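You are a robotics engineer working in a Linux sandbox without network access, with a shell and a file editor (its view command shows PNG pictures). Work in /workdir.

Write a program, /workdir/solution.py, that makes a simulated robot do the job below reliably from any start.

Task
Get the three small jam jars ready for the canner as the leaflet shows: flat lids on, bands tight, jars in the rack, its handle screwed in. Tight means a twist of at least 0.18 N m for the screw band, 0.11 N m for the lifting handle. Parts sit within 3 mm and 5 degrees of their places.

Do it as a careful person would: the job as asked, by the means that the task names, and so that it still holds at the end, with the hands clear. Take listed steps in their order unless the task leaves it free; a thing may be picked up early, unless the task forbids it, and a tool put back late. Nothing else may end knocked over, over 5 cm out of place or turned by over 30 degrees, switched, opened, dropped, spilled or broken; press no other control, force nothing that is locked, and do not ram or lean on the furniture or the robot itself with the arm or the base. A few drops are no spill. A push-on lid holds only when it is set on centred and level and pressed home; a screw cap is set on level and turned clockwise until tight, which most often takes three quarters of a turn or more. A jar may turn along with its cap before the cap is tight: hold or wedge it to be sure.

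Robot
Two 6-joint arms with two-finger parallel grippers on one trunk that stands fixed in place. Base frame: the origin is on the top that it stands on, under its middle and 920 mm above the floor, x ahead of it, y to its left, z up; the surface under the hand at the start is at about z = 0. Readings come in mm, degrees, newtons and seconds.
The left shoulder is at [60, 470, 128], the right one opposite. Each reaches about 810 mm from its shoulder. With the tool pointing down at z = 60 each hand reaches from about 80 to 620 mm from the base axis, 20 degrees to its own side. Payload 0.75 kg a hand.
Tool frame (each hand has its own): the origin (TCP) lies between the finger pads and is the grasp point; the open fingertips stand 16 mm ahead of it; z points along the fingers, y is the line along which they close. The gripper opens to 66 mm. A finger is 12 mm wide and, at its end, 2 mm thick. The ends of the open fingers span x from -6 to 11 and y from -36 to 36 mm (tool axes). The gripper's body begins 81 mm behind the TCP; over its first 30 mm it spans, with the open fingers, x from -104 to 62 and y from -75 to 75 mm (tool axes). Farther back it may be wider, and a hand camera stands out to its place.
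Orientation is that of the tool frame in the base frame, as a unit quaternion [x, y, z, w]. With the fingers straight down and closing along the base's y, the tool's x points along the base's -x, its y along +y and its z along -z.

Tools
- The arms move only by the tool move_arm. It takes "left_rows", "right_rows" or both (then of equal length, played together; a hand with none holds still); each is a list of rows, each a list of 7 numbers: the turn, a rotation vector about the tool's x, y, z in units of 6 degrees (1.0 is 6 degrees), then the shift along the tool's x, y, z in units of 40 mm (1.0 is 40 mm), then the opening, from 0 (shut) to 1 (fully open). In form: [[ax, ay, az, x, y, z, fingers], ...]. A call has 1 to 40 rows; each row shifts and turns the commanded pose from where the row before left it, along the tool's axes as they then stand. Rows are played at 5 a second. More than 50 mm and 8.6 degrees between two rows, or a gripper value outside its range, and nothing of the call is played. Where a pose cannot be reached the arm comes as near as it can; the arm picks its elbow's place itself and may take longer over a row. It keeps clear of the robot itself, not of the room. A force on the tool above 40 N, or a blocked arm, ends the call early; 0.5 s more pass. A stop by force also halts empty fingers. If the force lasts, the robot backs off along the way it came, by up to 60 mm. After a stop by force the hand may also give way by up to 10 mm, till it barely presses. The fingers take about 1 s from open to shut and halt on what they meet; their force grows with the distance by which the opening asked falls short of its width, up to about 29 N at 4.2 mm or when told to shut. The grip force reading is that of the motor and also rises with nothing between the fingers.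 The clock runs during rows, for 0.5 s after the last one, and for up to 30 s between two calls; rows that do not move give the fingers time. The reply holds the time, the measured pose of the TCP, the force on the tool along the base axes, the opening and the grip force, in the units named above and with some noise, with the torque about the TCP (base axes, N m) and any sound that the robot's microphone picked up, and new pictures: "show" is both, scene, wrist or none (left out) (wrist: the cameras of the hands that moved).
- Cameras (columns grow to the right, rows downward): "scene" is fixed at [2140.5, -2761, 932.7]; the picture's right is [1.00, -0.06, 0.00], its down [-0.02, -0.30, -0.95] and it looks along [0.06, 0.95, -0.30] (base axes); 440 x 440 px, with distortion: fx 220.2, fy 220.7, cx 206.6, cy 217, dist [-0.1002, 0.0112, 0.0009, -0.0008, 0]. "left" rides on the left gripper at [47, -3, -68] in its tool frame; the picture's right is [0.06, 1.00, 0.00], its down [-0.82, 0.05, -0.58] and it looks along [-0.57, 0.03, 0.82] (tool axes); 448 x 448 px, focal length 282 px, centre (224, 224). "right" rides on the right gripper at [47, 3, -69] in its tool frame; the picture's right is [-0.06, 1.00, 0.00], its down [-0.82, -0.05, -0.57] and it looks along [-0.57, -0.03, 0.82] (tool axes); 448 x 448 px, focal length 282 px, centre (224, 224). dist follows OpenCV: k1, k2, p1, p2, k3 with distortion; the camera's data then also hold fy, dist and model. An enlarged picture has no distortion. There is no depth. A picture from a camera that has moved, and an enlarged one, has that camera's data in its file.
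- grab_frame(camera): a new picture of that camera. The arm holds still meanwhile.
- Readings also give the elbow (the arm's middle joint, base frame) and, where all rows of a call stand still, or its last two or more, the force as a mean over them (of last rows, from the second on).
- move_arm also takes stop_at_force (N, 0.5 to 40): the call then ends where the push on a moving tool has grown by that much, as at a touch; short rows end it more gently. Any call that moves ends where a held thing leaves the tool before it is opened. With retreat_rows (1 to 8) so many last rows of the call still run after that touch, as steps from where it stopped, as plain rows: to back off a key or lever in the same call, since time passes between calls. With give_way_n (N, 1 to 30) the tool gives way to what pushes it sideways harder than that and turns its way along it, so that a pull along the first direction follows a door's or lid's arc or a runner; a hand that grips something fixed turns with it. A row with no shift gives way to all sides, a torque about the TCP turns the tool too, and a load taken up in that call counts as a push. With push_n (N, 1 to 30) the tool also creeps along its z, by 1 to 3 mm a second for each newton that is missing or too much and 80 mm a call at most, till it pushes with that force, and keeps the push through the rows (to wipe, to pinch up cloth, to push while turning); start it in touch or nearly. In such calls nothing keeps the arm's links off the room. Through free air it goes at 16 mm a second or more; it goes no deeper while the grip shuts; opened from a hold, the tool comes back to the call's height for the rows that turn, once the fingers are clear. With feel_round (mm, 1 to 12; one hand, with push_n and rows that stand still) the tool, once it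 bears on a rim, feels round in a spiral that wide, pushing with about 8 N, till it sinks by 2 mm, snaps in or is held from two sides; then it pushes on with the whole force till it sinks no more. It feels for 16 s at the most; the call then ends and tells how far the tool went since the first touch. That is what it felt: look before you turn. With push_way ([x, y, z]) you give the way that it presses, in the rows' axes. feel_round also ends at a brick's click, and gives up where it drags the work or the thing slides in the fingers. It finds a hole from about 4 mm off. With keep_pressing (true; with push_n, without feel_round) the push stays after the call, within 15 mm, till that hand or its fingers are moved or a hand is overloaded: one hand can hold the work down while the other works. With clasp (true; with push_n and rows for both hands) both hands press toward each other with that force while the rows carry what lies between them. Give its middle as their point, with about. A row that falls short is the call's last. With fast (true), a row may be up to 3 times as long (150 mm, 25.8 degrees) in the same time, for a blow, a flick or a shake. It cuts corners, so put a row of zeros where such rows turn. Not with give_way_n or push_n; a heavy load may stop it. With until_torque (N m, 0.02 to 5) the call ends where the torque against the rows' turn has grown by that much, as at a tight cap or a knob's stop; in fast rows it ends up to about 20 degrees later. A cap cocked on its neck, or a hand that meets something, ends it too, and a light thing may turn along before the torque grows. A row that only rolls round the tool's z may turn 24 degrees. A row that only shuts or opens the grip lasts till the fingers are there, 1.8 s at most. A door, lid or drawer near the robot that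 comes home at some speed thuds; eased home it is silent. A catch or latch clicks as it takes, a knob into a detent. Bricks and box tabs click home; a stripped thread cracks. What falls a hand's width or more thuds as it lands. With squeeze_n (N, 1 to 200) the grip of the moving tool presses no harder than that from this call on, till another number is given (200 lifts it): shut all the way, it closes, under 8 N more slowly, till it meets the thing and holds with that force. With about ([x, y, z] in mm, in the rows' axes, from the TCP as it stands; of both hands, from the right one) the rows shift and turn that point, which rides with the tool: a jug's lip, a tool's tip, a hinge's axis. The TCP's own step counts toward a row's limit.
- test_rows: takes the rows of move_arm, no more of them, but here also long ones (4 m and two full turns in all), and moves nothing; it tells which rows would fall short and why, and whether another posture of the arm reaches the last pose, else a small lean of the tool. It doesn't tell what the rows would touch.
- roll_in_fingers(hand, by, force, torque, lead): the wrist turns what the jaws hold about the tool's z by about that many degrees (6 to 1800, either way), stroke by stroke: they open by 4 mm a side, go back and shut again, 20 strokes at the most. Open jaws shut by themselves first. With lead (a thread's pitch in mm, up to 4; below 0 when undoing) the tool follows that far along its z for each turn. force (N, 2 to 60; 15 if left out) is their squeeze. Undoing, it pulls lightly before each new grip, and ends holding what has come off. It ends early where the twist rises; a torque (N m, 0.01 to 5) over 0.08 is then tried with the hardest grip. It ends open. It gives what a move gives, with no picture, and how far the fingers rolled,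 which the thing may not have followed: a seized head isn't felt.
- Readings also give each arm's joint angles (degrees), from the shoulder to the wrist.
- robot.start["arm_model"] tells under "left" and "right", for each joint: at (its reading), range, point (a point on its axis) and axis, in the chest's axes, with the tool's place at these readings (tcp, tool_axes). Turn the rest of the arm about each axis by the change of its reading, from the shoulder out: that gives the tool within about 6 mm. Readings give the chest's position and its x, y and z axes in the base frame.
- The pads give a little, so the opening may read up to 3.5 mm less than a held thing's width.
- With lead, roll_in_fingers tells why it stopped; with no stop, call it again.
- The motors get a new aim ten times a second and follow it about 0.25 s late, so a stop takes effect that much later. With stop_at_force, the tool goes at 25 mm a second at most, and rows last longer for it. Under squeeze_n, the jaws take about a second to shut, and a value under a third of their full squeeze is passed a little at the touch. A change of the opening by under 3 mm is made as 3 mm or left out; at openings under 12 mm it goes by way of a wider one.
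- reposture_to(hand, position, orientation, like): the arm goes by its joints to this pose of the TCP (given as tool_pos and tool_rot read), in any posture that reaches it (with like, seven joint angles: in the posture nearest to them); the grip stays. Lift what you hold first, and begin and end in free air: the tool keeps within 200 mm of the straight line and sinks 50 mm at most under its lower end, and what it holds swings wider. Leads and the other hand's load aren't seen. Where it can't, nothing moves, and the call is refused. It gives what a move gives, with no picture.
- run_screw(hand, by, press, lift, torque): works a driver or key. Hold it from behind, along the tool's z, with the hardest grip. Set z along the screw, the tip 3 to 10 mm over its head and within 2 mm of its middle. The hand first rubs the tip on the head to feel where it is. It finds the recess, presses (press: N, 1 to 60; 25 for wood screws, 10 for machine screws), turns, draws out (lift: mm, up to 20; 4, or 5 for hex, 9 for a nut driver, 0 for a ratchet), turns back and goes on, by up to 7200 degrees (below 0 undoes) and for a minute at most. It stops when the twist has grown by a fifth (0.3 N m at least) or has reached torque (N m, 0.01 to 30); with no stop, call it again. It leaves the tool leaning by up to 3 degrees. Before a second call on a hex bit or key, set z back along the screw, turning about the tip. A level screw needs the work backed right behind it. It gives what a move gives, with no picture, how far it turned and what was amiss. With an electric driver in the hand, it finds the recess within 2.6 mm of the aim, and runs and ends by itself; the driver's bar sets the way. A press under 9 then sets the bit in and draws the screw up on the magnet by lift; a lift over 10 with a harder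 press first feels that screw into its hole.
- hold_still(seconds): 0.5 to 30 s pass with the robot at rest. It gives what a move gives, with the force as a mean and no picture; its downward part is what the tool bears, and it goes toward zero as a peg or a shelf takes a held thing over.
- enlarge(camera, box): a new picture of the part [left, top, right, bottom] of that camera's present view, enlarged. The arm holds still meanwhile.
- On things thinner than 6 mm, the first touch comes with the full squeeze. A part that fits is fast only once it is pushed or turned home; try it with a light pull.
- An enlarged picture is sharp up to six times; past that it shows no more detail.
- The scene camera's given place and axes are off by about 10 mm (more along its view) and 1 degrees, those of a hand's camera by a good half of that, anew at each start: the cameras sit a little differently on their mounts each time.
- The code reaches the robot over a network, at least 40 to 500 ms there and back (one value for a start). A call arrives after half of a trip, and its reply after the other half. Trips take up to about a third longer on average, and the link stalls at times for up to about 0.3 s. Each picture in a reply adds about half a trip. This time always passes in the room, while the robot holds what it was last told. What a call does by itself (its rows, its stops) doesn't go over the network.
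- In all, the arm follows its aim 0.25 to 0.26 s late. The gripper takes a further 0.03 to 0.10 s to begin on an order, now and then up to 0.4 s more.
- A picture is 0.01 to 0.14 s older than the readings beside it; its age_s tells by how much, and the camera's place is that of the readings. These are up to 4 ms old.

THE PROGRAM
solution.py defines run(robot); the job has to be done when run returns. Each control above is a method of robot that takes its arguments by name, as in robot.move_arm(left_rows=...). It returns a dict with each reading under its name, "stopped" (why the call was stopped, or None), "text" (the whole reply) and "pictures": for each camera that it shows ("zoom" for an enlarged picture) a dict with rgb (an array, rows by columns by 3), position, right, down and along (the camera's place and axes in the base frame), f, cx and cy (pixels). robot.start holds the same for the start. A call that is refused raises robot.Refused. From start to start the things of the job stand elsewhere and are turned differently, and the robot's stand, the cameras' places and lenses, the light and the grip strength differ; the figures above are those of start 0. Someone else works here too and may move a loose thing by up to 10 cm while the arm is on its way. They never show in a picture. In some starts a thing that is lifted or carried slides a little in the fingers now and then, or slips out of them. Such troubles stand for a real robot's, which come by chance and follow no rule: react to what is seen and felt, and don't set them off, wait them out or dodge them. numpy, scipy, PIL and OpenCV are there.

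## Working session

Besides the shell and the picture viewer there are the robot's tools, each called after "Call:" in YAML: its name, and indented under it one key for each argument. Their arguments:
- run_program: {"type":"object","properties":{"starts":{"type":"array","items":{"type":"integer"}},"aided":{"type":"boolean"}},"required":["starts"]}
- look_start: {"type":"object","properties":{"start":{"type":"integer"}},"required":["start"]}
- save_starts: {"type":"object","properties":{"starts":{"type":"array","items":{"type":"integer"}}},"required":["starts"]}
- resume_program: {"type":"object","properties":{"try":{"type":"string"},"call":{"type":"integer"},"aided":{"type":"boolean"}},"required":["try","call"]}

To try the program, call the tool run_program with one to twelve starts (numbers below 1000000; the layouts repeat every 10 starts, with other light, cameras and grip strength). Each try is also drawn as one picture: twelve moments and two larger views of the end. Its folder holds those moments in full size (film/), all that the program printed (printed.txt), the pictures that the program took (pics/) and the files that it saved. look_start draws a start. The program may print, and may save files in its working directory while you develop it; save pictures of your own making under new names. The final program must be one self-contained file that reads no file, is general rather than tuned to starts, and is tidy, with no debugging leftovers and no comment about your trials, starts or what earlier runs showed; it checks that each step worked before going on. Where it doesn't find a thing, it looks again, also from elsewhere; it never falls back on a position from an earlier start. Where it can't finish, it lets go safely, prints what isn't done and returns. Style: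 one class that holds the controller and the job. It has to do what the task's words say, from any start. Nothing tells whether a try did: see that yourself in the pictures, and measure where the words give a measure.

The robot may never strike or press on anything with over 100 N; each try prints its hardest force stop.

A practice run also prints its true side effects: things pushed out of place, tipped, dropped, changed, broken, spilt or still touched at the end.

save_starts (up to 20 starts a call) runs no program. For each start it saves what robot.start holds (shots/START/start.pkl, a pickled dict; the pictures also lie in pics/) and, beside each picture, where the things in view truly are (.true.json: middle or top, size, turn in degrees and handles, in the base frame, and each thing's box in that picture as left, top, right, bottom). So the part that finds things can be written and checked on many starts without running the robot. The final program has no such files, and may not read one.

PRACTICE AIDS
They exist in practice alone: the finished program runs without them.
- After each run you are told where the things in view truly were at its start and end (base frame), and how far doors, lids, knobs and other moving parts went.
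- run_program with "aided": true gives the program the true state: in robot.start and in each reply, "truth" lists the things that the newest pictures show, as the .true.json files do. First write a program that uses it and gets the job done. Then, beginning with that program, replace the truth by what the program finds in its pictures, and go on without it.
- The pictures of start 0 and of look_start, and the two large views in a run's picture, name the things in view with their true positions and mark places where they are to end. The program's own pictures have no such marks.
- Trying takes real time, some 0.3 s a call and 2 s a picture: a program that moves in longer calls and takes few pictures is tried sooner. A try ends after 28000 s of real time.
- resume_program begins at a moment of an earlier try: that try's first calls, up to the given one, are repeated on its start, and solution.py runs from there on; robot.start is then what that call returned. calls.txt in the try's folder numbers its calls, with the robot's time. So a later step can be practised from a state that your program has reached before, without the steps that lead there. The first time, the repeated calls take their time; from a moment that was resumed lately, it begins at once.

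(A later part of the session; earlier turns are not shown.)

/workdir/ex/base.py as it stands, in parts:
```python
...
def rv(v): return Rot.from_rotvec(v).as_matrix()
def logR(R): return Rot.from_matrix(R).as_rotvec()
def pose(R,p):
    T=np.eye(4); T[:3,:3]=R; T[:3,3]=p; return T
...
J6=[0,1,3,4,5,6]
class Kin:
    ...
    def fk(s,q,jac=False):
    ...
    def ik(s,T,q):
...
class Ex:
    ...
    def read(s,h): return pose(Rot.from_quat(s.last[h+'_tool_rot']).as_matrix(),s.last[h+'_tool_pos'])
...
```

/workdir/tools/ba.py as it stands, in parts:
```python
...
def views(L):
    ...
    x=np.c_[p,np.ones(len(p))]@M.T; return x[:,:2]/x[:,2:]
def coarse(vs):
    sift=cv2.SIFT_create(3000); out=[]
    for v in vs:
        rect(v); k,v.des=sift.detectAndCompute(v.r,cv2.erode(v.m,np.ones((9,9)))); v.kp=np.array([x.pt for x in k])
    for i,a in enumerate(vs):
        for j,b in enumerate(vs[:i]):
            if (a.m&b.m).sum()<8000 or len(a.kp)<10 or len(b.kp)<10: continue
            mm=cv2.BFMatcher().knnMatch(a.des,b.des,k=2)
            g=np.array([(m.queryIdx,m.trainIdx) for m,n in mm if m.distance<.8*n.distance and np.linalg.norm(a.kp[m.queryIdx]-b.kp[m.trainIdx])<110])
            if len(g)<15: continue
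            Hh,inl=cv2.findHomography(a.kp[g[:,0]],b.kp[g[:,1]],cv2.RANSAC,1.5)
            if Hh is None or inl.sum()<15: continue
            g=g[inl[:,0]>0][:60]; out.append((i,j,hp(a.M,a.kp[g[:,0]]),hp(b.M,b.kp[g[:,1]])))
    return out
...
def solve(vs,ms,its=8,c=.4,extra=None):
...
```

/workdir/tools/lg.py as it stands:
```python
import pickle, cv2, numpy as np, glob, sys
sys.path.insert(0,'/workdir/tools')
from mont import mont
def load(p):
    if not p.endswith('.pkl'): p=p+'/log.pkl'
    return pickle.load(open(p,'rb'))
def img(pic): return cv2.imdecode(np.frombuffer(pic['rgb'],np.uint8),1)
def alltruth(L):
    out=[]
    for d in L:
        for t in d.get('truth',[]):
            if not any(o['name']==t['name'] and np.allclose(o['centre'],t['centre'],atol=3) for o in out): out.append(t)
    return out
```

Call:
run_program:
  starts: [31,32,38]

```text
start 31: the program ran to its end; ended at 140 s after 81 calls; force stops 0; side effects: none; picture: runs/007_start31/film.png
truly, at the start (base frame, mm): canning rack middle [260.0, -73.0, 17.0], turned -99.0 degrees; flat lid middle [171.0, -235.0, 26.0], turned -90.0 degrees; flat lid middle [256.0, -235.0, 26.0], turned -90.0 degrees; flat lid middle [341.0, -235.0, 26.0], turned -90.0 degrees; screw band middle [263.0, -420.0, 8.0], turned 165.0 degrees; screw band middle [348.0, -311.0, 18.0], turned 59.0 degrees; band board middle [256.0, -285.0, 12.0], turned -90.0 degrees; canning rack leaflet middle [575.0, -245.0, 133.0], turned -86.0 degrees
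truly, at the end (base frame, mm): canning rack middle [260.0, -73.0, 17.0], turned -99.0 degrees; small jam jar middle [191.0, 231.0, 48.0], turned 150.0 degrees; flat lid middle [171.0, -235.0, 26.0], turned -90.0 degrees; small jam jar middle [88.0, 168.0, 38.0], turned 146.0 degrees; flat lid middle [256.0, -235.0, 26.0], turned -90.0 degrees; small jam jar middle [271.0, 190.0, 48.0], turned -90.0 degrees; flat lid middle [341.0, -235.0, 26.0], turned -90.0 degrees; screw band middle [348.0, -311.0, 18.0], turned 59.0 degrees; lifting handle middle [271.0, 90.0, 75.0], turned -90.0 degrees; band board middle [256.0, -285.0, 12.0], turned -90.0 degrees; jam board middle [236.0, 150.0, 20.0], turned -90.0 degrees; canning rack leaflet middle [575.0, -245.0, 133.0], turned -86.0 degrees

start 32: the program ran to its end; ended at 129 s after 81 calls; force stops 0; side effects: none; picture: runs/007_start32/film.png
truly, at the start (base frame, mm): canning rack middle [144.0, -30.0, 17.0], turned 90.0 degrees; small jam jar middle [28.0, -249.0, 38.0], turned -146.0 degrees; small jam jar middle [208.0, -364.0, 38.0], turned -101.0 degrees; screw band middle [207.0, 302.0, 8.0], turned 92.0 degrees; jam board middle [161.0, -232.0, 20.0], turned 91.0 degrees; band board middle [110.0, 191.0, 12.0], turned 80.0 degrees
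truly, at the end (base frame, mm): canning rack middle [144.0, -30.0, 17.0], turned 90.0 degrees; small jam jar middle [28.0, -249.0, 38.0], turned -146.0 degrees; flat lid middle [185.0, 127.0, 26.0], turned 80.0 degrees; small jam jar middle [208.0, -364.0, 38.0], turned -101.0 degrees; flat lid middle [102.0, 141.0, 26.0], turned 80.0 degrees; screw band middle [207.0, 302.0, 8.0], turned 92.0 degrees; lifting handle middle [125.0, -173.0, 75.0], turned 91.0 degrees; jam board middle [161.0, -232.0, 20.0], turned 91.0 degrees; band board middle [110.0, 191.0, 12.0], turned 80.0 degrees; canning rack leaflet middle [-169.0, 137.0, 133.0], turned 88.0 degrees

start 38: the program ran to its end; ended at 156 s after 81 calls; force stops 0; side effects: none; picture: runs/007_start38/film.png
truly, at the start (base frame, mm): flat lid middle [256.0, -235.0, 26.0], turned -90.0 degrees; flat lid middle [341.0, -235.0, 26.0], turned -90.0 degrees; screw band middle [209.0, -415.0, 8.0], turned 146.0 degrees; screw band middle [256.0, -330.0, 18.0], turned -90.0 degrees; screw band middle [382.0, -421.0, 8.0], turned 113.0 degrees; band board middle [256.0, -285.0, 12.0], turned -90.0 degrees; canning rack leaflet middle [555.0, -241.0, 133.0], turned -84.0 degrees
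truly, at the end (base frame, mm): canning rack middle [237.0, -77.0, 17.0], turned -88.0 degrees; small jam jar middle [79.0, 188.0, 38.0], turned 29.0 degrees; flat lid middle [171.0, -235.0, 26.0], turned -90.0 degrees; small jam jar middle [106.0, -32.0, 38.0], turned 179.0 degrees; flat lid middle [256.0, -235.0, 26.0], turned -90.0 degrees; small jam jar middle [274.0, 181.0, 48.0], turned -88.0 degrees; flat lid middle [341.0, -235.0, 26.0], turned -90.0 degrees; screw band middle [256.0, -330.0, 18.0], turned -90.0 degrees; screw band middle [382.0, -421.0, 8.0], turned 113.0 degrees; lifting handle middle [278.0, 82.0, 75.0], turned -88.0 degrees; band board middle [256.0, -285.0, 12.0], turned -90.0 degrees; jam board middle [240.0, 140.0, 20.0], turned -88.0 degrees; canning rack leaflet middle [555.0, -241.0, 133.0], turned -84.0 degrees
```

```bash
cd /workdir; python3 - <<'E'
s=open('tools/ba.py').read()
s=s.replace("def coarse(vs):","""def pairs(vs,i):
    a=vs[i]; ov=np.array([(a.m[::4,::4]&b.m[::4,::4]).sum()*16 for b in vs[:i]])
    c=[j for j in np.argsort(-ov) if ov[j]>8000]
    if len(c)>7: c=c[:2]+[c[int(k)] for k in np.linspace(2,len(c)-1,5)]
    return [(j,vs[j]) for j in c]
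def coarse(vs):""").replace("for j,b in enumerate(vs[:i]):","for j,b in pairs(vs,i):")
open('tools/ba.py','w').write(s)
E
(python3 tools/ba.py runs/007_start31 runs/007_start32 & python3 tools/ba.py runs/007_start38 runs/005_start10; wait)
cat > tools/fitk.py <<'E'
import sys; sys.path.insert(0,'/workdir/tools')
from ba import *
np.set_printoptions(precision=2,suppress=True,linewidth=170)
def grav(k,q):
    T,J=k.fk(q,True)
    # levers: tool mass near wrist/tcp, forearm mass
    A=J[3:].T; w=T[:3,3]-T[:3,2]*110
    Jw=J[:3]+np.cross(A,w-T[:3,3]).T
    return Jw[2]/300
def run(p,show):
    L=load(p); vs=views(L); B=pickle.load(open(p+'/ba.pkl','rb'))
    for v,b in zip(vs,B): v.T=b[2]; v.nm=b[3]
    kin={h:Kin(L[0]['arm_model'][h],np.array([0,0,128.])) for h in('left','right')}
    for h in kin:
        k=kin[h]; U=[v for v in vs if v.h==h and v.nm>100]
        M=np.mean([np.linalg.inv(v.tool)@v.T0 for v in U],0); M[:3,:3]=Rot.from_matrix(M[:3,:3]).as_matrix()
        Q=[k.ik(v.T0@np.linalg.inv(M),v.q)[0] for v in U]; Gv=[grav(k,q) for q in Q]
        # last direction of each joint
        S=[]
        for v in U:
            qs=[np.array(d[h+'_joint angles'])[J6] for d in L[:v.n+1] if h+'_joint angles' in d]; s=np.zeros(6)
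            for a,b in zip(qs,qs[1:]): s=np.clip(s+(b-a)/.3,-1,1)
            S.append(s)
        def res(x,use):
            x=x*use; out=[]
            for v,q,g,s in zip(U,Q,Gv,S):
                T=pose(rv(x[9:12]*D),x[6:9])@k.fk(q+(x[:6]+x[18:24]*g+x[24:30]*s+x[31:37]*(q-k.at))*D)@M@pose(rv(x[15:18]*D),x[12:15])
                out.append(np.r_[(T[:3,3]*(1+x[30]/100)-v.T[:3,3]),5*v.tool[:3,:3].T@logR(T[:3,:3]@v.T[:3,:3].T)/D])
            return np.r_[np.ravel(out),x*.03]
        for name,ix in(('offs',np.r_[0:18,30]),('+grav',np.r_[0:24,30]),('+back',np.r_[0:31]),('+gain',np.r_[0:37])):
            use=np.zeros(37);use[ix]=1
            r=least_squares(res,np.zeros(37),args=(use,),max_nfev=12); e=r.fun[:-37].reshape(-1,6)
            print(h,name,len(U),'rms mm',np.sqrt((e[:,:3]**2).mean(0)),'deg',np.sqrt((e[:,3:]**2).mean(0))/5)
            if name=='+back': x=r.x; print('  off',x[:6],'base',x[6:12],'mount',x[12:18],'\n  grav',x[18:24],'back',x[24:30],'scale',x[30].round(2))
for p in sys.argv[1:]: run(p,0)
E
python3 tools/fitk.py runs/007_start31 runs/007_start38
```

```text
(np.float64(0.1280980478508475), 21744) (np.float64(0.08165064444682299), 36435) (np.float64(0.08401969525831264), 36381) 
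89.85880708694458
(np.float64(0.14642848808766284), 5199) (np.float64(0.06060439527470185), 8783) (np.float64(0.06051178758911633), 8769) 
28.39372229576111
(np.float64(0.11115906441453043), 20816) (np.float64(0.06532727963599728), 35931) (np.float64(0.06713063860380145), 36224) 
98.88911962509155
(np.float64(0.1251499607701877), 23110) (np.float64(0.04667384976635722), 39202) (np.float64(0.04784921342467608), 39120) 
64.97785997390747
left offs 38 rms mm [0.17 0.14 0.18] deg [0.03 0.03 0.02]
left +grav 38 rms mm [0.17 0.15 0.17] deg [0.03 0.03 0.02]
left +back 38 rms mm [0.17 0.15 0.16] deg [0.02 0.03 0.02]
  off [ 0.54 -0.3   0.08 -3.17  1.14  1.14] base [ 0.14  1.22 -2.52  0.24  0.13 -0.39] mount [-0.36 -0.66 -0.9  -0.34  0.17 -0.93] 
  grav [-0.   -0.04 -0.22  0.46  0.39  0.16] back [ 0.01 -0.01  0.   -0.01  0.01 -0.  ] scale -0.79
left +gain 38 rms mm [0.17 0.15 0.16] deg [0.02 0.02 0.02]
right offs 38 rms mm [0.2  0.23 0.15] deg [0.03 0.03 0.02]
right +grav 38 rms mm [0.2  0.23 0.15] deg [0.03 0.03 0.02]
right +back 38 rms mm [0.19 0.22 0.15] deg [0.03 0.03 0.02]
  off [-1.41  0.12  0.15  2.34  1.31 -1.61] base [ 0.01  1.77 -0.49  0.14 -0.29  0.68] mount [-2.81 -2.84 -3.99 -0.14 -0.39  0.58] 
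  grav [-0.    0.04 -0.09  0.18  0.28 -0.09] back [-0.   -0.02 -0.01 -0.   -0.   -0.  ] scale -0.71
right +gain 38 rms mm [0.18 0.21 0.15] deg [0.03 0.02 0.02]
left offs 38 rms mm [0.18 0.2  0.17] deg [0.03 0.05 0.03]
left +grav 38 rms mm [0.18 0.19 0.17] deg [0.03 0.04 0.03]
left +back 38 rms mm [0.18 0.19 0.17] deg [0.03 0.04 0.03]
  off [ 0.93 -0.07  0.09 -4.85  0.61  0.73] base [-0.81 -5.5  -5.17  0.36 -0.05 -0.01] mount [-1.45  5.58 -3.49 -0.18 -0.01  0.56] 
  grav [ 0.    0.   -0.21  0.54  0.85  0.34] back [-0.01 -0.01 -0.01 -0.01  0.    0.  ] scale -0.21
left +gain 38 rms mm [0.18 0.19 0.16] deg [0.03 0.04 0.03]
right offs 38 rms mm [0.19 0.25 0.21] deg [0.04 0.04 0.02]
right +grav 38 rms mm [0.17 0.25 0.21] deg [0.03 0.04 0.02]
right +back 38 rms mm [0.18 0.24 0.21] deg [0.03 0.04 0.02]
  off [ 0.82  0.19 -0.56 -1.48 -1.24 -0.81] base [-0.14  0.37 -2.1  -0.11 -0.05  0.09] mount [  2.76   4.64 -10.62   0.14   1.83  -2.46] 
  grav [ 0.    0.04 -0.6   0.1   0.83  0.07] back [-0.01 -0.   -0.01  0.01 -0.   -0.  ] scale -0.43
right +gain 38 rms mm [0.18 0.23 0.2 ] deg [0.03 0.04 0.02]
```

```bash
cd /workdir
python3 - <<'E'
import sys; sys.path.insert(0,'tools')
from ba import *
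np.set_printoptions(precision=2,suppress=True,linewidth=170)
for p in ('runs/007_start31','runs/007_start38'):
  L=load(p)
  for h in ('left','right'):
    k=Kin(L[0]['arm_model'][h],np.array([0,0,128.]))
    print(p,h)
    for d in L[1:]:
        q=np.array(d[h+'_joint angles'])[J6]*D; qc=k.ik(d['cmd'][h],q)[0]
        if (p.endswith('31') and h=='right' and (d['n']<21 or d['tag'] and (d['tag'][0]=='back' or d['tag'][0]=='step' and d['n']%2))) or d['n'] in(52,68): print(d['n'],d['tag'],(q-qc)/D,d[h+'_ft_force'],d[h+'_moment'])
for d in L[-5:]: print(d['tag'],d['left_opening'],d['right_opening'],d['left_grip_force'])
print(L[-1]['text'])
E
```

```text
runs/007_start31 left
52 ('step', 8) [ 0.21 -0.36 -0.55 -0.9   0.16  0.35] [-0.2, 0.1, 1.8] [-0.13, -0.09, 0.0]
68 ('step', -8) [ 0.61  1.54  0.15 -0.6   0.36  0.55] [-0.6, -2.1, -1.8] [0.12, 0.14, 0.02]
runs/007_start31 right
1 None [ 0.    0.74 -0.38 -0.3  -0.3   0.26] [4.1, 3.9, 4.7] [0.16, -0.11, 0.02]
2 None [ 0.7  -0.76  0.82 -0.5  -0.    0.46] [-0.4, -3.8, -6.1] [-0.09, 0.05, 0.04]
3 None [ 0.8  -0.81  1.15 -0.6   0.01  0.35] [-3.7, -6.0, -5.6] [-0.18, 0.04, 0.0]
4 None [ 0.52  1.27 -0.48 -0.25  0.1  -0.03] [2.7, 6.9, 4.4] [-0.21, 0.08, 0.01]
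5 None [ 0.3   1.   -0.2  -0.22  0.25 -0.25] [1.4, 2.2, -1.3] [0.11, -0.12, 0.01]
6 None [ 0.2   0.84 -0.14 -0.19  0.16  0.45] [2.5, 3.6, -0.3] [0.04, -0.02, -0.07]
7 None [ 0.16  0.85 -0.16 -0.16  0.2   0.12] [1.6, 2.6, 0.4] [0.06, 0.0, -0.03]
8 None [ 0.17  0.79 -0.19 -0.18  0.25  0.13] [0.5, 1.2, -1.0] [0.06, -0.05, -0.02]
9 None [ 0.1   1.02 -0.19 -0.2   0.03 -0.45] [4.1, 6.2, 4.9] [-0.19, 0.08, 0.01]
10 None [ 0.08 -0.14 -0.21 -0.15 -0.3   0.13] [1.7, 1.9, 3.4] [0.14, 0.07, 0.05]
11 None [ 0.12 -0.55 -0.01 -0.35 -0.19  0.28] [-1.5, -0.4, 0.8] [0.08, -0.17, -0.08]
12 None [-0.1  -0.44  0.67 -0.1  -0.47 -0.05] [-4.8, -6.9, -4.1] [0.2, -0.06, 0.04]
13 None [ 0.3   0.94 -0.32 -0.5   0.24  0.35] [2.8, 5.1, 3.1] [-0.16, 0.06, 0.01]
14 None [ 0.2  -0.55  0.93 -0.1  -0.43 -0.25] [-6.7, -5.2, -5.5] [0.16, -0.14, -0.01]
15 None [ 0.1  -0.21  0.29 -0.1  -0.23 -0.05] [-7.7, -6.9, -6.0] [0.13, -0.15, 0.01]
16 None [-0.08  1.29 -0.6  -0.05  0.3  -0.23] [5.9, 4.6, 3.3] [-0.08, 0.15, 0.04]
17 None [-0.01  1.05 -0.43 -0.01  0.23 -0.36] [5.4, 4.9, 3.8] [-0.06, 0.18, -0.01]
18 None [-0.01 -0.11  0.21 -0.02 -0.16  0.04] [-5.1, -7.7, -4.4] [0.13, -0.14, 0.03]
19 None [ 0.22  1.23 -0.31 -0.45  0.19  0.17] [4.8, 5.4, 3.0] [-0.2, 0.08, -0.02]
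20 None [ 0.    0.82 -0.54 -0.1   0.48  0.25] [4.6, 5.4, 3.7] [-0.16, 0.09, -0.03]
22 ('back', 0, 1) [ 0.3   0.82 -0.24 -0.1   0.38 -0.05] [1.3, 2.9, 0.6] [0.0, 0.02, -0.02]
24 ('back', 0, -1) [ 0.    0.72 -0.24 -0.3   0.18  0.25] [3.0, 2.2, 2.1] [-0.18, 0.07, -0.01]
26 ('back', 1, 1) [ 0.5   1.22 -0.14 -0.4   0.18  0.45] [3.8, 3.7, -0.3] [0.22, -0.09, 0.01]
28 ('back', 1, -1) [ 0.5  -0.68 -0.04 -0.3  -0.02  0.45] [0.4, 0.8, 3.6] [-0.18, 0.01, -0.02]
30 ('back', 2, 1) [ 0.4  -0.38  0.76 -0.4  -0.02  0.35] [-2.3, -4.5, -2.6] [-0.11, 0.03, -0.03]
32 ('back', 2, -1) [ 0.3  -0.38 -0.44 -0.4  -0.02  0.35] [0.6, 0.9, 2.2] [0.05, -0.02, 0.0]
34 ('back', 3, 1) [ 0.3  -0.28 -0.34 -0.2   0.08  0.05] [-0.2, 0.3, 1.2] [0.11, -0.02, 0.01]
36 ('back', 3, -1) [ 0.3  -0.28 -0.34 -0.5   0.08  0.25] [0.9, -1.1, 1.0] [0.11, -0.11, 0.0]
38 ('back', 4, 1) [ 0.3  -0.28 -0.24 -0.3   0.48  0.25] [0.0, -0.9, 0.2] [-0.19, 0.12, 0.0]
40 ('back', 4, -1) [ 0.   -0.28 -0.24 -0.3   0.08  0.05] [-1.2, -1.5, -1.9] [0.14, -0.14, -0.04]
42 ('back', 5, 1) [ 0.1  -0.18 -0.24 -0.4   0.08  0.55] [0.8, -0.1, 0.6] [0.04, 0.0, -0.04]
44 ('back', 5, -1) [ 0.1  -0.18 -0.24 -0.3   0.18 -0.45] [-2.2, -2.8, -1.1] [0.13, -0.14, 0.03]
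45 ('step', 1) [-0.05 -0.43 -0.49 -0.45  0.13 -0.1 ] [1.3, 0.1, 1.5] [0.12, -0.18, 0.04]
47 ('step', 3) [-0.05 -0.43 -0.59 -0.45  0.13 -0.2 ] [0.9, -0.2, 2.3] [0.08, -0.15, 0.02]
49 ('step', 5) [ 0.05 -0.53 -0.49 -0.55  0.03 -0.1 ] [-0.7, 0.1, 1.6] [0.09, -0.15, 0.03]
51 ('step', 7) [-0.15 -0.63 -0.39 -0.35 -0.07 -0.5 ] [0.3, 1.0, 2.8] [-0.01, -0.08, 0.03]
52 ('step', 8) [-0.3  -0.58 -0.44 -0.4  -0.12 -0.65] [0.4, 1.0, 3.0] [0.14, -0.17, 0.01]
53 ('step', 7) [-0.05 -0.13 -0.19 -0.25  0.33 -0.4 ] [-1.3, -1.0, 0.7] [-0.14, 0.12, 0.01]
55 ('step', 5) [ 0.35  0.37  0.21 -0.25  0.63  0.1 ] [-2.3, -2.6, -2.4] [-0.12, 0.15, -0.02]
57 ('step', 3) [ 0.35  0.77  0.21 -0.25  0.43  0.2 ] [-2.3, -1.8, -4.0] [-0.09, 0.15, 0.01]
59 ('step', 1) [ 0.25  1.27  0.31 -0.05  0.23  0.2 ] [0.7, 1.8, -2.7] [-0.12, 0.16, -0.03]
61 ('step', -1) [0.05 1.37 0.21 0.05 0.33 0.  ] [1.5, 1.1, -2.8] [-0.11, 0.16, 0.01]
63 ('step', -3) [ 0.35  1.37  0.31 -0.05  0.43  0.4 ] [-1.2, -0.1, -3.8] [-0.12, 0.15, -0.04]
65 ('step', -5) [ 0.25  1.37  0.31 -0.05  0.43  0.4 ] [0.6, 0.9, -3.2] [-0.05, 0.1, -0.03]
67 ('step', -7) [ 0.25  1.27  0.41  0.15  0.43 -0.1 ] [0.0, 1.0, -3.3] [-0.06, 0.1, -0.02]
68 ('step', -8) [ 0.2   1.12  0.46 -0.    0.18 -0.05] [0.9, 2.2, -2.2] [-0.13, 0.16, -0.01]
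69 ('step', -7) [ 0.25  0.87  0.21 -0.35 -0.07 -0.1 ] [2.3, 1.1, -1.8] [0.09, -0.01, 0.02]
71 ('step', -5) [ 0.15  0.27 -0.29 -0.45  0.03 -0.3 ] [1.4, 0.2, 0.7] [0.1, -0.11, 0.02]
73 ('step', -3) [ 0.15 -0.13 -0.59 -0.45 -0.07  0.2 ] [1.3, 1.0, 2.6] [0.07, -0.13, 0.03]
75 ('step', -1) [-0.05 -0.43 -0.69 -0.35 -0.07 -0.1 ] [1.1, 0.4, 2.4] [0.12, -0.15, 0.01]
runs/007_start38 left
52 ('step', 8) [-0.01 -0.36 -0.24 -0.8  -0.14 -0.06] [1.1, -1.4, 2.5] [-0.05, -0.07, -0.05]
68 ('step', -8) [ 0.59  1.34  0.26 -0.7   0.06  0.64] [1.2, -2.0, -0.7] [0.1, 0.15, 0.04]
runs/007_start38 right
52 ('step', 8) [ 0.01 -0.07 -0.54 -0.71  0.17 -0.24] [1.7, 0.4, 1.9] [0.1, -0.15, -0.02]
68 ('step', -8) [ 0.41  1.53  0.06 -0.21  0.57  0.26] [-1.0, 0.5, -2.4] [-0.13, 0.19, -0.03]
('op', 0.75) 50.0 50.0 0.1
('op', 0.5) 33.1 33.1 0.3
('op', 0.25) 16.9 15.8 0.1
('op', 0) 0.0 0.0 26.0
('op', 1) 65.9 65.9 0.0
time_s: 155.6
left_tool_pos: [232.8, 224.6, 211.1]
left_tool_rot: [0.462, 0.887, 0.005, 0.004]
left_ft_force: [0.1, -0.1, 2.2]
left_mean force: [-0.27, 0.43, 1.2]
left_moment: [0.07, 0.14, -0.03]
left_opening: 65.9
left_grip_force: 0.0
left_joint angles: [55.3, -11.1, 0.0, 105.5, -0.7, 85.6, 0.2]
left_elbow: [59.9, 468.9, 434.0]
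right_tool_pos: [232.9, -224.2, 210.8]
right_tool_rot: [-0.463, 0.886, -0.003, 0.001]
right_ft_force: [-0.3, 0.2, 0.8]
right_mean force: [0.47, -0.23, 1.11]
right_moment: [-0.08, 0.05, 0.05]
right_opening: 65.9
right_grip_force: 0.0
right_joint angles: [55.1, -10.9, 0.0, 105.3, -0.4, 85.7, -0.1]
right_elbow: [60.9, -468.0, 434.0]
left joints allow a turn about the tool's z of: [170.0, -170.0]
right joints allow a turn about the tool's z of: [170.0, -170.0]
chest position: [-0.1, -0.0, 128.2]
chest axes: [[1.0, 0.0, 0.0], [0.0, 1.0, 0.0], [0.0, 0.0, 1.0]]
```

```bash
cd /workdir
mkdir -p src; cat > src/a_geo.py <<'E'
"""Gets three jam jars ready for the canner: jars into the rack, lids, bands, lifting handle."""
from types import SimpleNamespace

import cv2
import numpy as np
from scipy.spatial.transform import Rotation

# Lengths are in mm, angles in radians; a pose is a 4 x 4 matrix in the base frame.
DEG = np.pi / 180
UP = np.array([0.0, 0.0, 1.0])
HANDS = ("left", "right")
OTHER = {"left": "right", "right": "left"}
FULL_OPENING = 66.0


# ---------------------------------------------------------------- geometry

def turn(vector):
    return cv2.Rodrigues(np.asarray(vector, float))[0]


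def turn_vector(rotation):
    return Rotation.from_matrix(rotation).as_rotvec()


def pose(rotation, position):
    frame = np.eye(4)
    frame[:3, :3], frame[:3, 3] = rotation, position
    return frame


def inverse(frame):
    return pose(frame[:3, :3].T, -frame[:3, :3].T @ frame[:3, 3])


def apply(frame, points):
    return np.asarray(points) @ frame[:3, :3].T + frame[:3, 3]


def shifted(frame, offset):
    return pose(frame[:3, :3], frame[:3, 3] + offset)


def nudged(frame, step):
    """The frame shifted by step[:3] and turned about its own origin by step[3:] (base axes)."""
    return pose(turn(step[3:]) @ frame[:3, :3], frame[:3, 3] + step[:3])


def difference(frame, reference):
    return np.r_[frame[:3, 3] - reference[:3, 3], turn_vector(frame[:3, :3] @ reference[:3, :3].T)]


def swung(frame, point, vector):
    """The frame turned about an axis through a point."""
    rotation = turn(vector)
    return pose(rotation, point - rotation @ point) @ frame


def unit(vector):
    return np.asarray(vector, float) / max(np.linalg.norm(vector), 1e-9)


def wrap(angle):
    return (angle + np.pi) % (2 * np.pi) - np.pi


def angle_between(a, b):
    return np.arctan2(np.linalg.norm(np.cross(a, b)), np.dot(a, b))


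def turn_between(a, b):
    """Rotation vector of the shortest turn that takes direction a to direction b."""
    return unit(np.cross(a, b)) * angle_between(a, b)


def level(azimuth):
    return np.array([np.cos(azimuth), np.sin(azimuth), 0.0])


def azimuth_of(vector):
    return np.arctan2(vector[1], vector[0])


def pointing(azimuth, lean=0.0, roll=0.0):
    """Fingers down, leaning out towards the azimuth; unrolled, the camera looks that way too."""
    return turn([0, 0, azimuth]) @ turn([0, -lean, 0]) @ np.diag([-1.0, 1, -1]) @ turn([0, 0, roll])


def line(start, end, step=30.0, step_turn=6 * DEG):
    change = difference(end, start)
    count = max(1, int(np.ceil(max(np.linalg.norm(change[:3]) / step,
                                   np.linalg.norm(change[3:]) / step_turn))))
    return [nudged(start, change * k / count) for k in range(1, count + 1)]


E
cat > src/b_kin.py <<'E'
# ---------------------------------------------------------------- arm kinematics

JOINTS = [0, 1, 3, 4, 5, 6]
# An arm's errors: joint offsets, place of its foot, camera mount, sag of three joints by gravity.
OFFSETS, FOOT, MOUNT, SAG = slice(0, 6), slice(6, 12), slice(12, 18), slice(18, 21)
ERROR_SPREAD = np.r_[np.array([1.5, 1, 1, 5, 2.5, 1.5]) * DEG, [2, 2, 2], [0.3 * DEG] * 3,
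                     [6, 6, 6], [1.5 * DEG] * 3, [0.4 * DEG] * 3]


def new_arm(start, hand):
    model = start["arm_model"][hand]
    chest = pose(Rotation.from_matrix(np.transpose(start["chest axes"])).as_matrix(),
                 start["chest position"])
    axes = np.array(model["axis"])[JOINTS] @ chest[:3, :3].T
    tool_axes = Rotation.from_matrix(np.transpose(model["tool_axes"])).as_matrix()
    arm = SimpleNamespace(
        at=np.array(model["at"])[JOINTS] * DEG, limits=np.array(model["range"])[JOINTS] * DEG,
        points=apply(chest, np.array(model["point"])[JOINTS]),
        axes=axes / np.linalg.norm(axes, axis=1)[:, None],
        tool=chest @ pose(tool_axes, model["tcp"]), errors=np.zeros(len(ERROR_SPREAD)))
    arm.shoulder = arm.points[1]
    arm.mount = inverse(arm.tool) @ stated_camera(start["pictures"][hand])
    return arm


def chain(arm, joints):
    """Pose of the tool, and a point on and the direction of each joint's axis."""
    frame, points, axes = np.eye(4), [], []
    for point, axis, angle in zip(arm.points, arm.axes, joints - arm.at):
        points.append(frame[:3, :3] @ point + frame[:3, 3])
        axes.append(frame[:3, :3] @ axis)
        rotation = turn(axis * angle)
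        frame = frame @ pose(rotation, point - rotation @ point)
    return frame @ arm.tool, np.array(points), np.array(axes)


def gravity_levers(arm, joints):
    """How far the hand's weight acts from each joint's axis, in forearm lengths."""
    tool, points, axes = chain(arm, joints)
    return np.cross(axes, apply(tool, [0, 0, -110]) - points)[:, 2] / 300


def true_tool(arm, joints, errors=None):
    """Where the tool really is at these joint readings."""
    errors = arm.errors if errors is None else errors
    bent = joints + errors[OFFSETS]
    bent[[1, 2, 4]] += errors[SAG] * gravity_levers(arm, joints)[[1, 2, 4]]
    tool = swung(chain(arm, bent)[0], arm.shoulder, errors[FOOT][3:])
    return shifted(tool, errors[FOOT][:3])


def true_mount(arm, errors=None):
    return nudged(arm.mount, (arm.errors if errors is None else errors)[MOUNT])


def joints_for(arm, target, guess, as_read=False):
    """Joint readings that put the tool at the target, or None where it is out of reach."""
    joints = np.array(guess, float)
    weights = np.array([1, 1, 1, 200, 200, 200.0])
    for _ in range(40):
        tool, points, axes = chain(arm, joints)
        miss = weights * difference(target, tool if as_read else true_tool(arm, joints))
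        if np.abs(miss).max() < 0.02:
            return joints
        slope = weights[:, None] * np.vstack([np.cross(axes, tool[:3, 3] - points).T, axes.T])
        step = np.linalg.solve(slope.T @ slope + 9 * np.eye(6), slope.T @ miss)
        joints = np.clip(joints + step * min(1, 0.4 / np.abs(step).max()), *arm.limits.T)
    return None


E
cat > src/c_cal.py <<'E'
# ---------------------------------------------------------------- cameras and self-calibration

MAP_CORNER, MAP_SIZE = np.array([-200.0, -620.0]), (780, 1240)    # the top, at 1 pixel a mm


def stated_camera(picture):
    axes = np.transpose([picture["right"], picture["down"], picture["along"]])
    return pose(Rotation.from_matrix(axes).as_matrix(), picture["position"])


def project(view, points):
    local = apply(inverse(view.camera), points) @ view.lens.T
    return local[..., :2] / np.maximum(local[..., 2:], 1e-3)


def rays(view, pixels):
    pixels = np.asarray(pixels, float)
    flat = np.concatenate([pixels, np.ones(pixels.shape[:-1] + (1,))], -1)
    return flat @ np.linalg.inv(view.lens).T @ view.camera[:3, :3].T


def on_plane(view, pixels, height):
    ray, eye = rays(view, pixels), view.camera[:3, 3]
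    return eye + ray * (height - eye[2]) / ray[..., 2:]


def from_above(view, image, height, corner, size, scale=1.0):
    """The image as a map of the level plane at that height: columns along x, rows along y."""
    to_camera = inverse(view.camera)[:3] @ np.array(
        [[scale, 0, corner[0]], [0, scale, corner[1]], [0, 0, height], [0, 0, 1]])
    flat = cv2.warpPerspective(image, view.lens @ to_camera, size,
                               flags=cv2.INTER_LINEAR | cv2.WARP_INVERSE_MAP)
    depth = (to_camera[2, 0] * np.arange(size[0]) + to_camera[2, 2]
             + to_camera[2, 1] * np.arange(size[1])[:, None])
    flat[depth <= 0] = 0
    return flat


def speckle_map(view):
    """The top's grain as this view shows it from above, and where that is usable."""
    grey = cv2.cvtColor(view.rgb, cv2.COLOR_RGB2GRAY).astype(np.float32)
    lit = cv2.GaussianBlur(grey, (0, 0), 2) > 0.3 * np.percentile(grey, 75)
    lit = cv2.erode(lit.astype(np.uint8), np.ones((7, 7)), borderValue=0)
    flat = from_above(view, np.log(grey + 10), 0, MAP_CORNER, MAP_SIZE)
    flat = cv2.GaussianBlur(flat, (0, 0), 0.8) - cv2.GaussianBlur(flat, (0, 0), 4)
    flat /= np.sqrt(cv2.GaussianBlur(flat * flat, (0, 0), 6)) + 0.01
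    near = np.zeros(MAP_SIZE[::-1], np.uint8)
    eye = view.camera[:3, 3]
    cv2.circle(near, tuple(int(c) for c in eye[:2] - MAP_CORNER), int(1.25 * eye[2]), 1, -1)
    usable = cv2.erode(from_above(view, lit, 0, MAP_CORNER, MAP_SIZE) & near, np.ones((21, 21)))
    return np.clip(128 + 45 * flat, 0, 255).astype(np.uint8), usable


def grain_matches(views, rough):
    """Pixel pairs that show the same spot of the top: by features if rough, else by tracking."""
    maps = [speckle_map(view) for view in views]
    if rough:
        sift = cv2.SIFT_create(2000)
        features = [sift.detectAndCompute(*flat) for flat in maps]
    matches = []
    for i, j in zip(*np.tril_indices(len(views), -1)):
        common = (maps[i][1] & maps[j][1])[::16, ::16]
        if common.sum() < (40 if rough else 15):
            continue
        if rough:
            a, b = feature_pairs(features[i], features[j])
        else:
            a = 16 * np.argwhere(common)[::1 + common.sum() // 120, ::-1].astype(np.float32)
            b, found, misfit = cv2.calcOpticalFlowPyrLK(maps[i][0], maps[j][0], a.copy(), None,
                                                        winSize=(23, 23), maxLevel=0)
            good = (found[:, 0] > 0) & (misfit[:, 0] < 26) & (np.linalg.norm(a - b, axis=1) < 2.5)
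            a, b = a[good], b[good]
        if len(a) >= 10:
            matches.append((i, j, *(project(views[k], np.c_[p + MAP_CORNER, np.zeros(len(p))])
                                    for k, p in ((i, a), (j, b)))))
    return matches


def feature_pairs(first, second):
    if min(len(first[0]), len(second[0])) < 15:
        return [], []
    pairs = np.array([first[0][best.queryIdx].pt + second[0][best.trainIdx].pt for best, other
                      in cv2.BFMatcher().knnMatch(first[1], second[1], k=2)
                      if best.distance < 0.8 * other.distance]).reshape(-1, 4)
    pairs = pairs[np.linalg.norm(pairs[:, :2] - pairs[:, 2:], axis=1) < 130]
    if len(pairs) < 15:
        return [], []
    mapping, agree = cv2.findHomography(pairs[:, :2], pairs[:, 2:], cv2.RANSAC, 1.5)
    if mapping is None or agree.sum() < 15:
        return [], []
    pairs = pairs[agree[:, 0] > 0]
    pairs = pairs[::1 + len(pairs) // 60]
    return pairs[:, :2], pairs[:, 2:]


def transfer(first, second, pixels):
    """Where spots of the top in the first view fall in the second, and the slope of that
    against a nudge of either camera."""
    spots = on_plane(first, pixels, 0)
    ray, sight = spots - first.camera[:3, 3], spots - second.camera[:3, 3]
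    to_image = second.lens @ second.camera[:3, :3].T
    image = sight @ to_image.T
    seen = image[:, :2] / image[:, 2:]
    by_spot = (to_image[:2] - seen[:, :, None] * to_image[2]) / image[:, 2, None, None]
    by_eye = by_spot.copy()
    by_eye[:, :, 2] -= np.einsum("nak,nk->na", by_spot, ray) / ray[:, 2:]
    return seen, np.concatenate([by_eye, np.cross(ray[:, None], by_eye),
                                 -by_spot, -np.cross(sight[:, None], by_spot)], 2)


def adjust(arms, views, matches, tolerances):
    """Fits both arms' errors, and a little slack for each view, to the matches.
    Returns for each view how many of its matches agree."""
    count, size = len(views), len(ERROR_SPREAD)
    spread = np.r_[ERROR_SPREAD, ERROR_SPREAD, np.tile([0.15] * 3 + [0.025 * DEG] * 3, count)]
    state = np.r_[arms["left"].errors, arms["right"].errors, np.zeros(6 * count)]
    for tolerance in tolerances:
        chain_rule = np.c_[np.zeros((6 * count, 2 * size)), np.eye(6 * count)]
        for k, view in enumerate(views):
            arm, first = arms[view.hand], size * HANDS.index(view.hand)
            tried = state[first:first + size] + np.vstack([np.zeros(size), 0.01 * np.diag(ERROR_SPREAD)])
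            cameras = [true_tool(arm, view.joints, e) @ true_mount(arm, e) for e in tried]
            chain_rule[6 * k:6 * k + 6, first:first + size] = np.transpose(
                [difference(camera, cameras[0]) for camera in cameras[1:]]) / (0.01 * ERROR_SPREAD)
            view.camera = nudged(cameras[0], state[2 * size + 6 * k:][:6])
        normal, pull, support = np.zeros((6 * count, 6 * count)), np.zeros(6 * count), np.zeros(count)
        for i, j, first_pixels, second_pixels in matches:
            seen, slope = transfer(views[i], views[j], first_pixels)
            miss = seen - second_pixels
            distance = np.linalg.norm(miss, axis=1)
            weighted = slope * (6 / (1 + (distance / tolerance) ** 2) ** 2)[:, None, None]
            both = np.r_[6 * i:6 * i + 6, 6 * j:6 * j + 6]
            normal[np.ix_(both, both)] += weighted.reshape(-1, 12).T @ slope.reshape(-1, 12)
            pull[both] += weighted.reshape(-1, 12).T @ miss.ravel()
            support[[i, j]] += np.sum(distance < 0.6)
        state -= np.linalg.solve(chain_rule.T @ normal @ chain_rule + np.diag(spread ** -2),
                                 chain_rule.T @ pull + state / spread ** 2)
    arms["left"].errors, arms["right"].errors = state[:size], state[size:2 * size]
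    return support


E
cat > src/m_ctl.py <<'E'
# ---------------------------------------------------------------- controller and job

# How far a joint rests behind its command by friction, and how far gravity pulls it off.
FRICTION_LAG = np.array([0.2, 0.85, 0.45, 0.1, 0.22, 0.25]) * DEG
GRAVITY_LAG = np.array([0, 0.5, 0, 0, 0, 0]) * DEG
# Reach, azimuth inwards, height, lean, roll and side tilt (degrees) of the first look round.
SURVEY = [(200, 5, 330, -8, 0, 0), (190, 45, 330, -8, 0, 0), (190, 90, 330, -8, 0, 0),
          (300, 78, 300, 0, 0, 0), (320, 55, 250, 5, -15, 14), (340, 35, 310, -14, -50, 0),
          (310, 35, 250, 0, 60, -12), (300, 45, 290, 15, 150, 0), (270, 55, 300, 0, 70, 0)]


class Canner:
    def __init__(self, robot):
        self.robot = robot
        self.reply = robot.start
        self.arms = {hand: new_arm(robot.start, hand) for hand in HANDS}
        for hand, arm in self.arms.items():
            arm.opening, arm.lag = 1.0, np.zeros((2, 6))
            self.read(hand)
            arm.command = arm.joints.copy()

    # ------------------------------------------------------------ moving

    def call(self, control, **arguments):
        reply = getattr(self.robot, control)(**arguments)
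        if "left_tool_pos" in reply:
            self.reply = reply
            for hand in HANDS:
                self.read(hand)
        return reply

    def read(self, hand):
        arm = self.arms[hand]
        joints = np.array(self.reply[hand + "_joint angles"])[JOINTS] * DEG
        read = pose(chain(arm, joints)[0][:3, :3], self.reply[hand + "_tool_pos"])
        finer = joints_for(arm, read, joints, as_read=True)
        arm.joints = joints if finer is None else finer

    def tool(self, hand):
        return true_tool(self.arms[hand], self.arms[hand].joints)

    def play(self, commands, opening=None, **options):
        """Plays lists of joint commands, one list for each hand that moves."""
        rows = {}
        for hand, path in commands.items():
            arm = self.arms[hand]
            if opening is not None:
                arm.opening = float(np.clip(opening / FULL_OPENING, 0, 1))
            frames = [chain(arm, joints)[0] for joints in [arm.command, *path]]
            steps = [inverse(a) @ b for a, b in zip(frames, frames[1:])]
            rows[hand] = [[*(turn_vector(step[:3, :3]) / (6 * DEG)).tolist(),
                           *(step[:3, 3] / 40).tolist(), arm.opening] for step in steps]
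        count = max(map(len, rows.values()))
        for hand in rows:
            rows[hand] += [[0] * 6 + [self.arms[hand].opening]] * (count - len(rows[hand]))
        for first in range(0, count, 40):
            reply = self.call("move_arm", **{hand + "_rows": rows[hand][first:first + 40]
                                             for hand in rows}, **options)
            if reply["stopped"]:
                break
        for hand, path in commands.items():
            arm = self.arms[hand]
            arm.command = arm.joints.copy() if reply["stopped"] else path[-1]
        return reply

    def anchor(self, hand, joints):
        """Goes to a posture by absolute command, so that the commanded pose is known."""
        arm = self.arms[hand]
        frame = chain(arm, joints)[0]
        self.call("reposture_to", hand=hand, position=frame[:3, 3].tolist(),
                  orientation=Rotation.from_matrix(frame[:3, :3]).as_quat().tolist(),
                  like=np.insert(joints / DEG, 2, 0).tolist())
        arm.command = joints

    def sweep(self, hand, goal, pace=1.0):
        """Joint commands from the present command to the goal, easing in and out."""
        arm = self.arms[hand]
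        count = 2
        while True:
            share = (1 - np.cos(np.linspace(0, np.pi, count + 1))) / 2
            path = arm.command + share[:, None] * (goal - arm.command)
            frames = [chain(arm, joints)[0] for joints in path]
            steps = np.array([difference(b, a) for a, b in zip(frames, frames[1:])])
            excess = max(np.linalg.norm(steps[:, :3], axis=1).max() / 46,
                         np.linalg.norm(steps[:, 3:], axis=1).max() / (8.2 * DEG)) / pace
            if excess <= 1:
                return list(path[1:])
            count = int(np.ceil(count * excess))

    def posture(self, hand, target, roll=0.0):
        """Joint readings for a true tool pose with the elbow up, or None."""
        arm = self.arms[hand]
        waist = azimuth_of(target[:3, 3] - arm.shoulder) * arm.axes[0, 2]
        guess = np.array([waist, 0, 85 * DEG, 0, 90 * DEG, 0])
        ahead = chain(arm, guess)[0]
        twist = ahead[:3, :3].T @ turn(turn_between(target[:3, 2], ahead[:3, 2])) @ target[:3, 0]
        guess[5] = azimuth_of(twist) * np.sign(chain(arm, guess)[2][5] @ ahead[:3, 2])
        return joints_for(arm, target, guess)

    def lead(self, hand, path):
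        """Commands that make the joints follow a path in spite of friction and gravity."""
        arm = self.arms[hand]
        commands, before = [], arm.joints
        ahead = arm.command - arm.joints + GRAVITY_LAG * -gravity_levers(arm, arm.joints)
        for joints in path:
            moving = np.abs(joints - before) > 0.02 * DEG
            wanted = np.where(joints > before, FRICTION_LAG + arm.lag[0], arm.lag[1] - FRICTION_LAG)
            ahead = np.where(moving, wanted, ahead)
            before = np.where(moving, joints, before)
            commands.append(joints + ahead + GRAVITY_LAG * gravity_levers(arm, joints))
        return commands

    # ------------------------------------------------------------ looking

    def view_of(self, hand, picture):
        arm = self.arms[hand]
        joints = joints_for(arm, stated_camera(picture) @ inverse(arm.mount), arm.joints, as_read=True)
        joints = arm.joints if joints is None else joints
        tool = true_tool(arm, joints)
        lens = np.array([[picture["f"], 0, picture["cx"] - 0.5],
                         [0, picture["f"], picture["cy"] - 0.5], [0, 0, 1]])
        return SimpleNamespace(hand=hand, rgb=np.ascontiguousarray(picture["rgb"], np.uint8), lens=lens,
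                               joints=joints, tool=tool, camera=tool @ true_mount(arm),
                               opening=self.reply[hand + "_opening"])

    def outlook(self, hand, reach, azimuth, height, lean=0, roll=0, side=0):
        """A tool pose given from the hand's shoulder, mirrored for the left hand."""
        mirror = DEG if hand == "right" else -DEG
        place = self.arms[hand].shoulder * [1, 1, 0] + reach * level(azimuth * mirror) + height * UP
        rotation = pointing(azimuth * mirror, lean * DEG) @ turn([side * mirror, 0, 0])
        return pose(rotation @ turn([0, 0, roll * mirror]), place)

    def survey(self):
        views = []
        for hand in HANDS:
            self.anchor(hand, self.posture(hand, self.outlook(hand, *SURVEY[0])))
        for entry in SURVEY:
            goals = {hand: self.posture(hand, self.outlook(hand, *entry)) for hand in HANDS}
            reply = self.play({hand: self.sweep(hand, goal) + [goal] * 2 for hand, goal in goals.items()},
                              show="wrist")
            views += [self.view_of(hand, reply["pictures"][hand]) for hand in HANDS]
        return views

    def calibrate(self, views):
        adjust(self.arms, views, grain_matches(views, rough=True), [200, 60, 20, 6, 2, 1, 0.6])
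        return adjust(self.arms, views, grain_matches(views, rough=False), [1, 0.6, 0.4, 0.4])
E
cat > ex/dev.py <<'E'


# ======== dev harness
import pickle, time
np.set_printoptions(precision=2,suppress=True,linewidth=170)
class Logged:
    def __init__(s,robot):
        s.r=robot; s.start=robot.start; s.Refused=robot.Refused; s.log=[]; s.owner=None; s.tag=None; s.truth=[]
        s.rec('start',{},robot.start)
    def rec(s,name,args,r):
        d={k:v for k,v in r.items() if k!='pictures'}
        d['pics']={k:{a:(b if a!='rgb' else cv2.imencode('.png',np.ascontiguousarray(b[...,::-1]))[1].tobytes()) for a,b in v.items()} for k,v in r.get('pictures',{}).items() if k!='scene'}
        d.update(call=name,args=args,n=len(s.log),tag=s.tag)
        if s.owner is not None and hasattr(s.owner,'arms'):
            d['before']={h:a.command.copy() for h,a in s.owner.arms.items() if hasattr(a,'command')}; d['errors']={h:a.errors.copy() for h,a in s.owner.arms.items()}
        if r.get('truth'): s.truth=r['truth']
        s.log.append(d)
    def __getattr__(s,name):
        def f(**a):
            r=getattr(s.r,name)(**a); s.rec(name,a,r)
            if r.get('stopped') and 'stop_at_force' not in a and 'until_torque' not in a: print('   [%d] %s STOPPED'%(len(s.log)-1,name),r['stopped'][:170])
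            return r
        return f
    def save(s): pickle.dump(s.log,open('log.pkl','wb'))
    def things(s,name):
        out=[]
        for d in s.log:
            ts=[t for t in d.get('truth',[]) if t['name']==name]
            out=ts+[o for o in out if all(np.linalg.norm(np.subtract(o['centre'],t['centre']))>25 for t in ts)]
        return out
def harness(robot,body,cls=None):
    R=Logged(robot); c=(cls or Canner)(R); R.owner=c
    try: body(c,R)
    finally: R.save()
E
cat > build.sh <<'E'
#!/bin/bash
# build.sh            -> final solution ; build.sh ex/x.py -> dev build with harness
cd /workdir; cat src/*.py > solution.py
if [ -n "$1" ]; then cat ex/dev.py "$@" >> solution.py; fi
python3 -c "import ast;ast.parse(open('solution.py').read())"
E
chmod +x build.sh; cat > ex/x3.py <<'E'
def body(c,R):
    vs=c.survey(); t=time.process_time(); print(c.calibrate(vs).astype(int),time.process_time()-t)
    for h in HANDS: e=c.arms[h].errors; print(h,e[:6]/DEG,e[6:9],e[9:12]/DEG,e[12:15],e[15:18]/DEG,e[18:]/DEG)
    print(R.log[1]['text'].replace('\n',' | ')[:200])
    def goto(h,T):
        g=c.posture(h,T); c.play({h:c.sweep(h,g)+[g]*2})
    def zoom(h,P,half):
        v=c.view_of(h,c.call('grab_frame',camera=h)['pictures'][h]); p=project(v,P); s=half*v.lens[0,0]/np.linalg.norm(P-v.camera[:3,3])
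        b=np.clip([p[0]-s,p[1]-s,p[0]+s,p[1]+s],0,448); c.call('enlarge',camera=h,box=[int(x) for x in b])
    def lookat(h,P,d,el,half,daz=0):
        az=azimuth_of(P-c.arms[h].shoulder)+daz*DEG; Rr=pointing(az,(90-el-10)*DEG)
        eye=P-d*(level(az)*np.cos(el*DEG)-UP*np.sin(el*DEG))
        goto(h,pose(Rr,eye-Rr@c.arms[h].mount[:3,3])); zoom(h,P,half)
    home=lambda h:goto(h,c.outlook(h,230,50,300))
    near=lambda n,p:np.array(min(R.things(n),key=lambda t:np.linalg.norm(np.subtract(t['centre'][:2],p)))['centre'])
    home('left'); home('right'); h='right'
    rack=near('canning rack',[0,0])
    lookat(h,rack,230,85,95); lookat(h,rack,230,45,95); lookat(h,rack,230,45,40)
    lid=near('flat lid',[256,-235]); lookat(h,lid,170,85,35); lookat(h,lid,200,50,35)
    b=near('screw band',[348,-311]); lookat(h,b,170,85,38); lookat(h,b,180,45,38)
    home(h); h='left'
    j=near('small jam jar',[88,168]); lookat(h,j+25*UP,170,85,45); lookat(h,j,220,50,55)
    j=near('lifting handle',[271,90]); lookat(h,j+50*UP,170,85,30); lookat(h,j,250,40,80,-20); lookat(h,j+50*UP,230,35,30,-20)
    home(h)
    # the right hand as seen by the left
    goto('left',pose(pointing(-75*DEG,55*DEG),[170,200,250]))
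    for roll in (0,90):
        goto('right',pose(pointing(65*DEG,0,roll*DEG),[250,-100,200])); zoom('left',np.array([250,-100,280.]),150)
def run(robot): harness(robot,body)
E
./build.sh ex/x3.py
```

```text
(no output)
```

Call:
run_program:
  starts: [1]
  aided: true

```text
start 1: the program ran to its end; ended at 98 s after 58 calls; force stops 0; side effects: none; picture: runs/008_start1/film.png
truly, at the start (base frame, mm): canning rack middle [260.0, -73.0, 17.0], turned -99.0 degrees; flat lid middle [171.0, -235.0, 26.0], turned -90.0 degrees; flat lid middle [256.0, -235.0, 26.0], turned -90.0 degrees; flat lid middle [341.0, -235.0, 26.0], turned -90.0 degrees; screw band middle [263.0, -420.0, 8.0], turned 165.0 degrees; screw band middle [348.0, -311.0, 18.0], turned 59.0 degrees; band board middle [256.0, -285.0, 12.0], turned -90.0 degrees; canning rack leaflet middle [575.0, -245.0, 133.0], turned -86.0 degrees
truly, at the end (base frame, mm): canning rack middle [260.0, -73.0, 17.0], turned -99.0 degrees; flat lid middle [171.0, -235.0, 26.0], turned -90.0 degrees; flat lid middle [256.0, -235.0, 26.0], turned -90.0 degrees; flat lid middle [341.0, -235.0, 26.0], turned -90.0 degrees; screw band middle [145.0, -344.0, 18.0], turned -47.0 degrees; screw band middle [263.0, -420.0, 8.0], turned 165.0 degrees; screw band middle [348.0, -311.0, 18.0], turned 59.0 degrees; lifting handle middle [271.0, 90.0, 75.0], turned -90.0 degrees; jam board middle [236.0, 150.0, 20.0], turned -90.0 degrees; band board middle [256.0, -285.0, 12.0], turned -90.0 degrees; canning rack leaflet middle [575.0, -245.0, 133.0], turned -86.0 degrees
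[619 269 972 738 891 435 835 588 881 657 974 768 746 363 687 399 817 311] 14.546576659
left [ 0.94 -0.33  0.42 -3.16  1.23  1.25] [-0.19 -1.35 -0.39] [ 0.33  0.14 -0.04] [ 3.17  2.63 -3.8 ] [-0.42  0.22 -1.4 ] [ 0.02  0.12 -0.08]
right [-0.78  0.03  0.28  2.33  1.24 -0.83] [ 0.19  1.35 -0.76] [ 0.22 -0.24 -0.03] [ 1.2  -0.22 -7.78] [-0.1   0.07 -0.81] [ 0.   -0.05  0.09]
time_s: 1.0 | left_tool_pos: [266.3, 453.4, 325.3] | left_tool_rot: [0.041, 0.996, 0.004, -0.075] | left_ft_force: [5.7, 0.4, 3.7] | left_moment: [0.03, -0.2, 0.03] | left_opening: 66.0 | left_grip_fo
```

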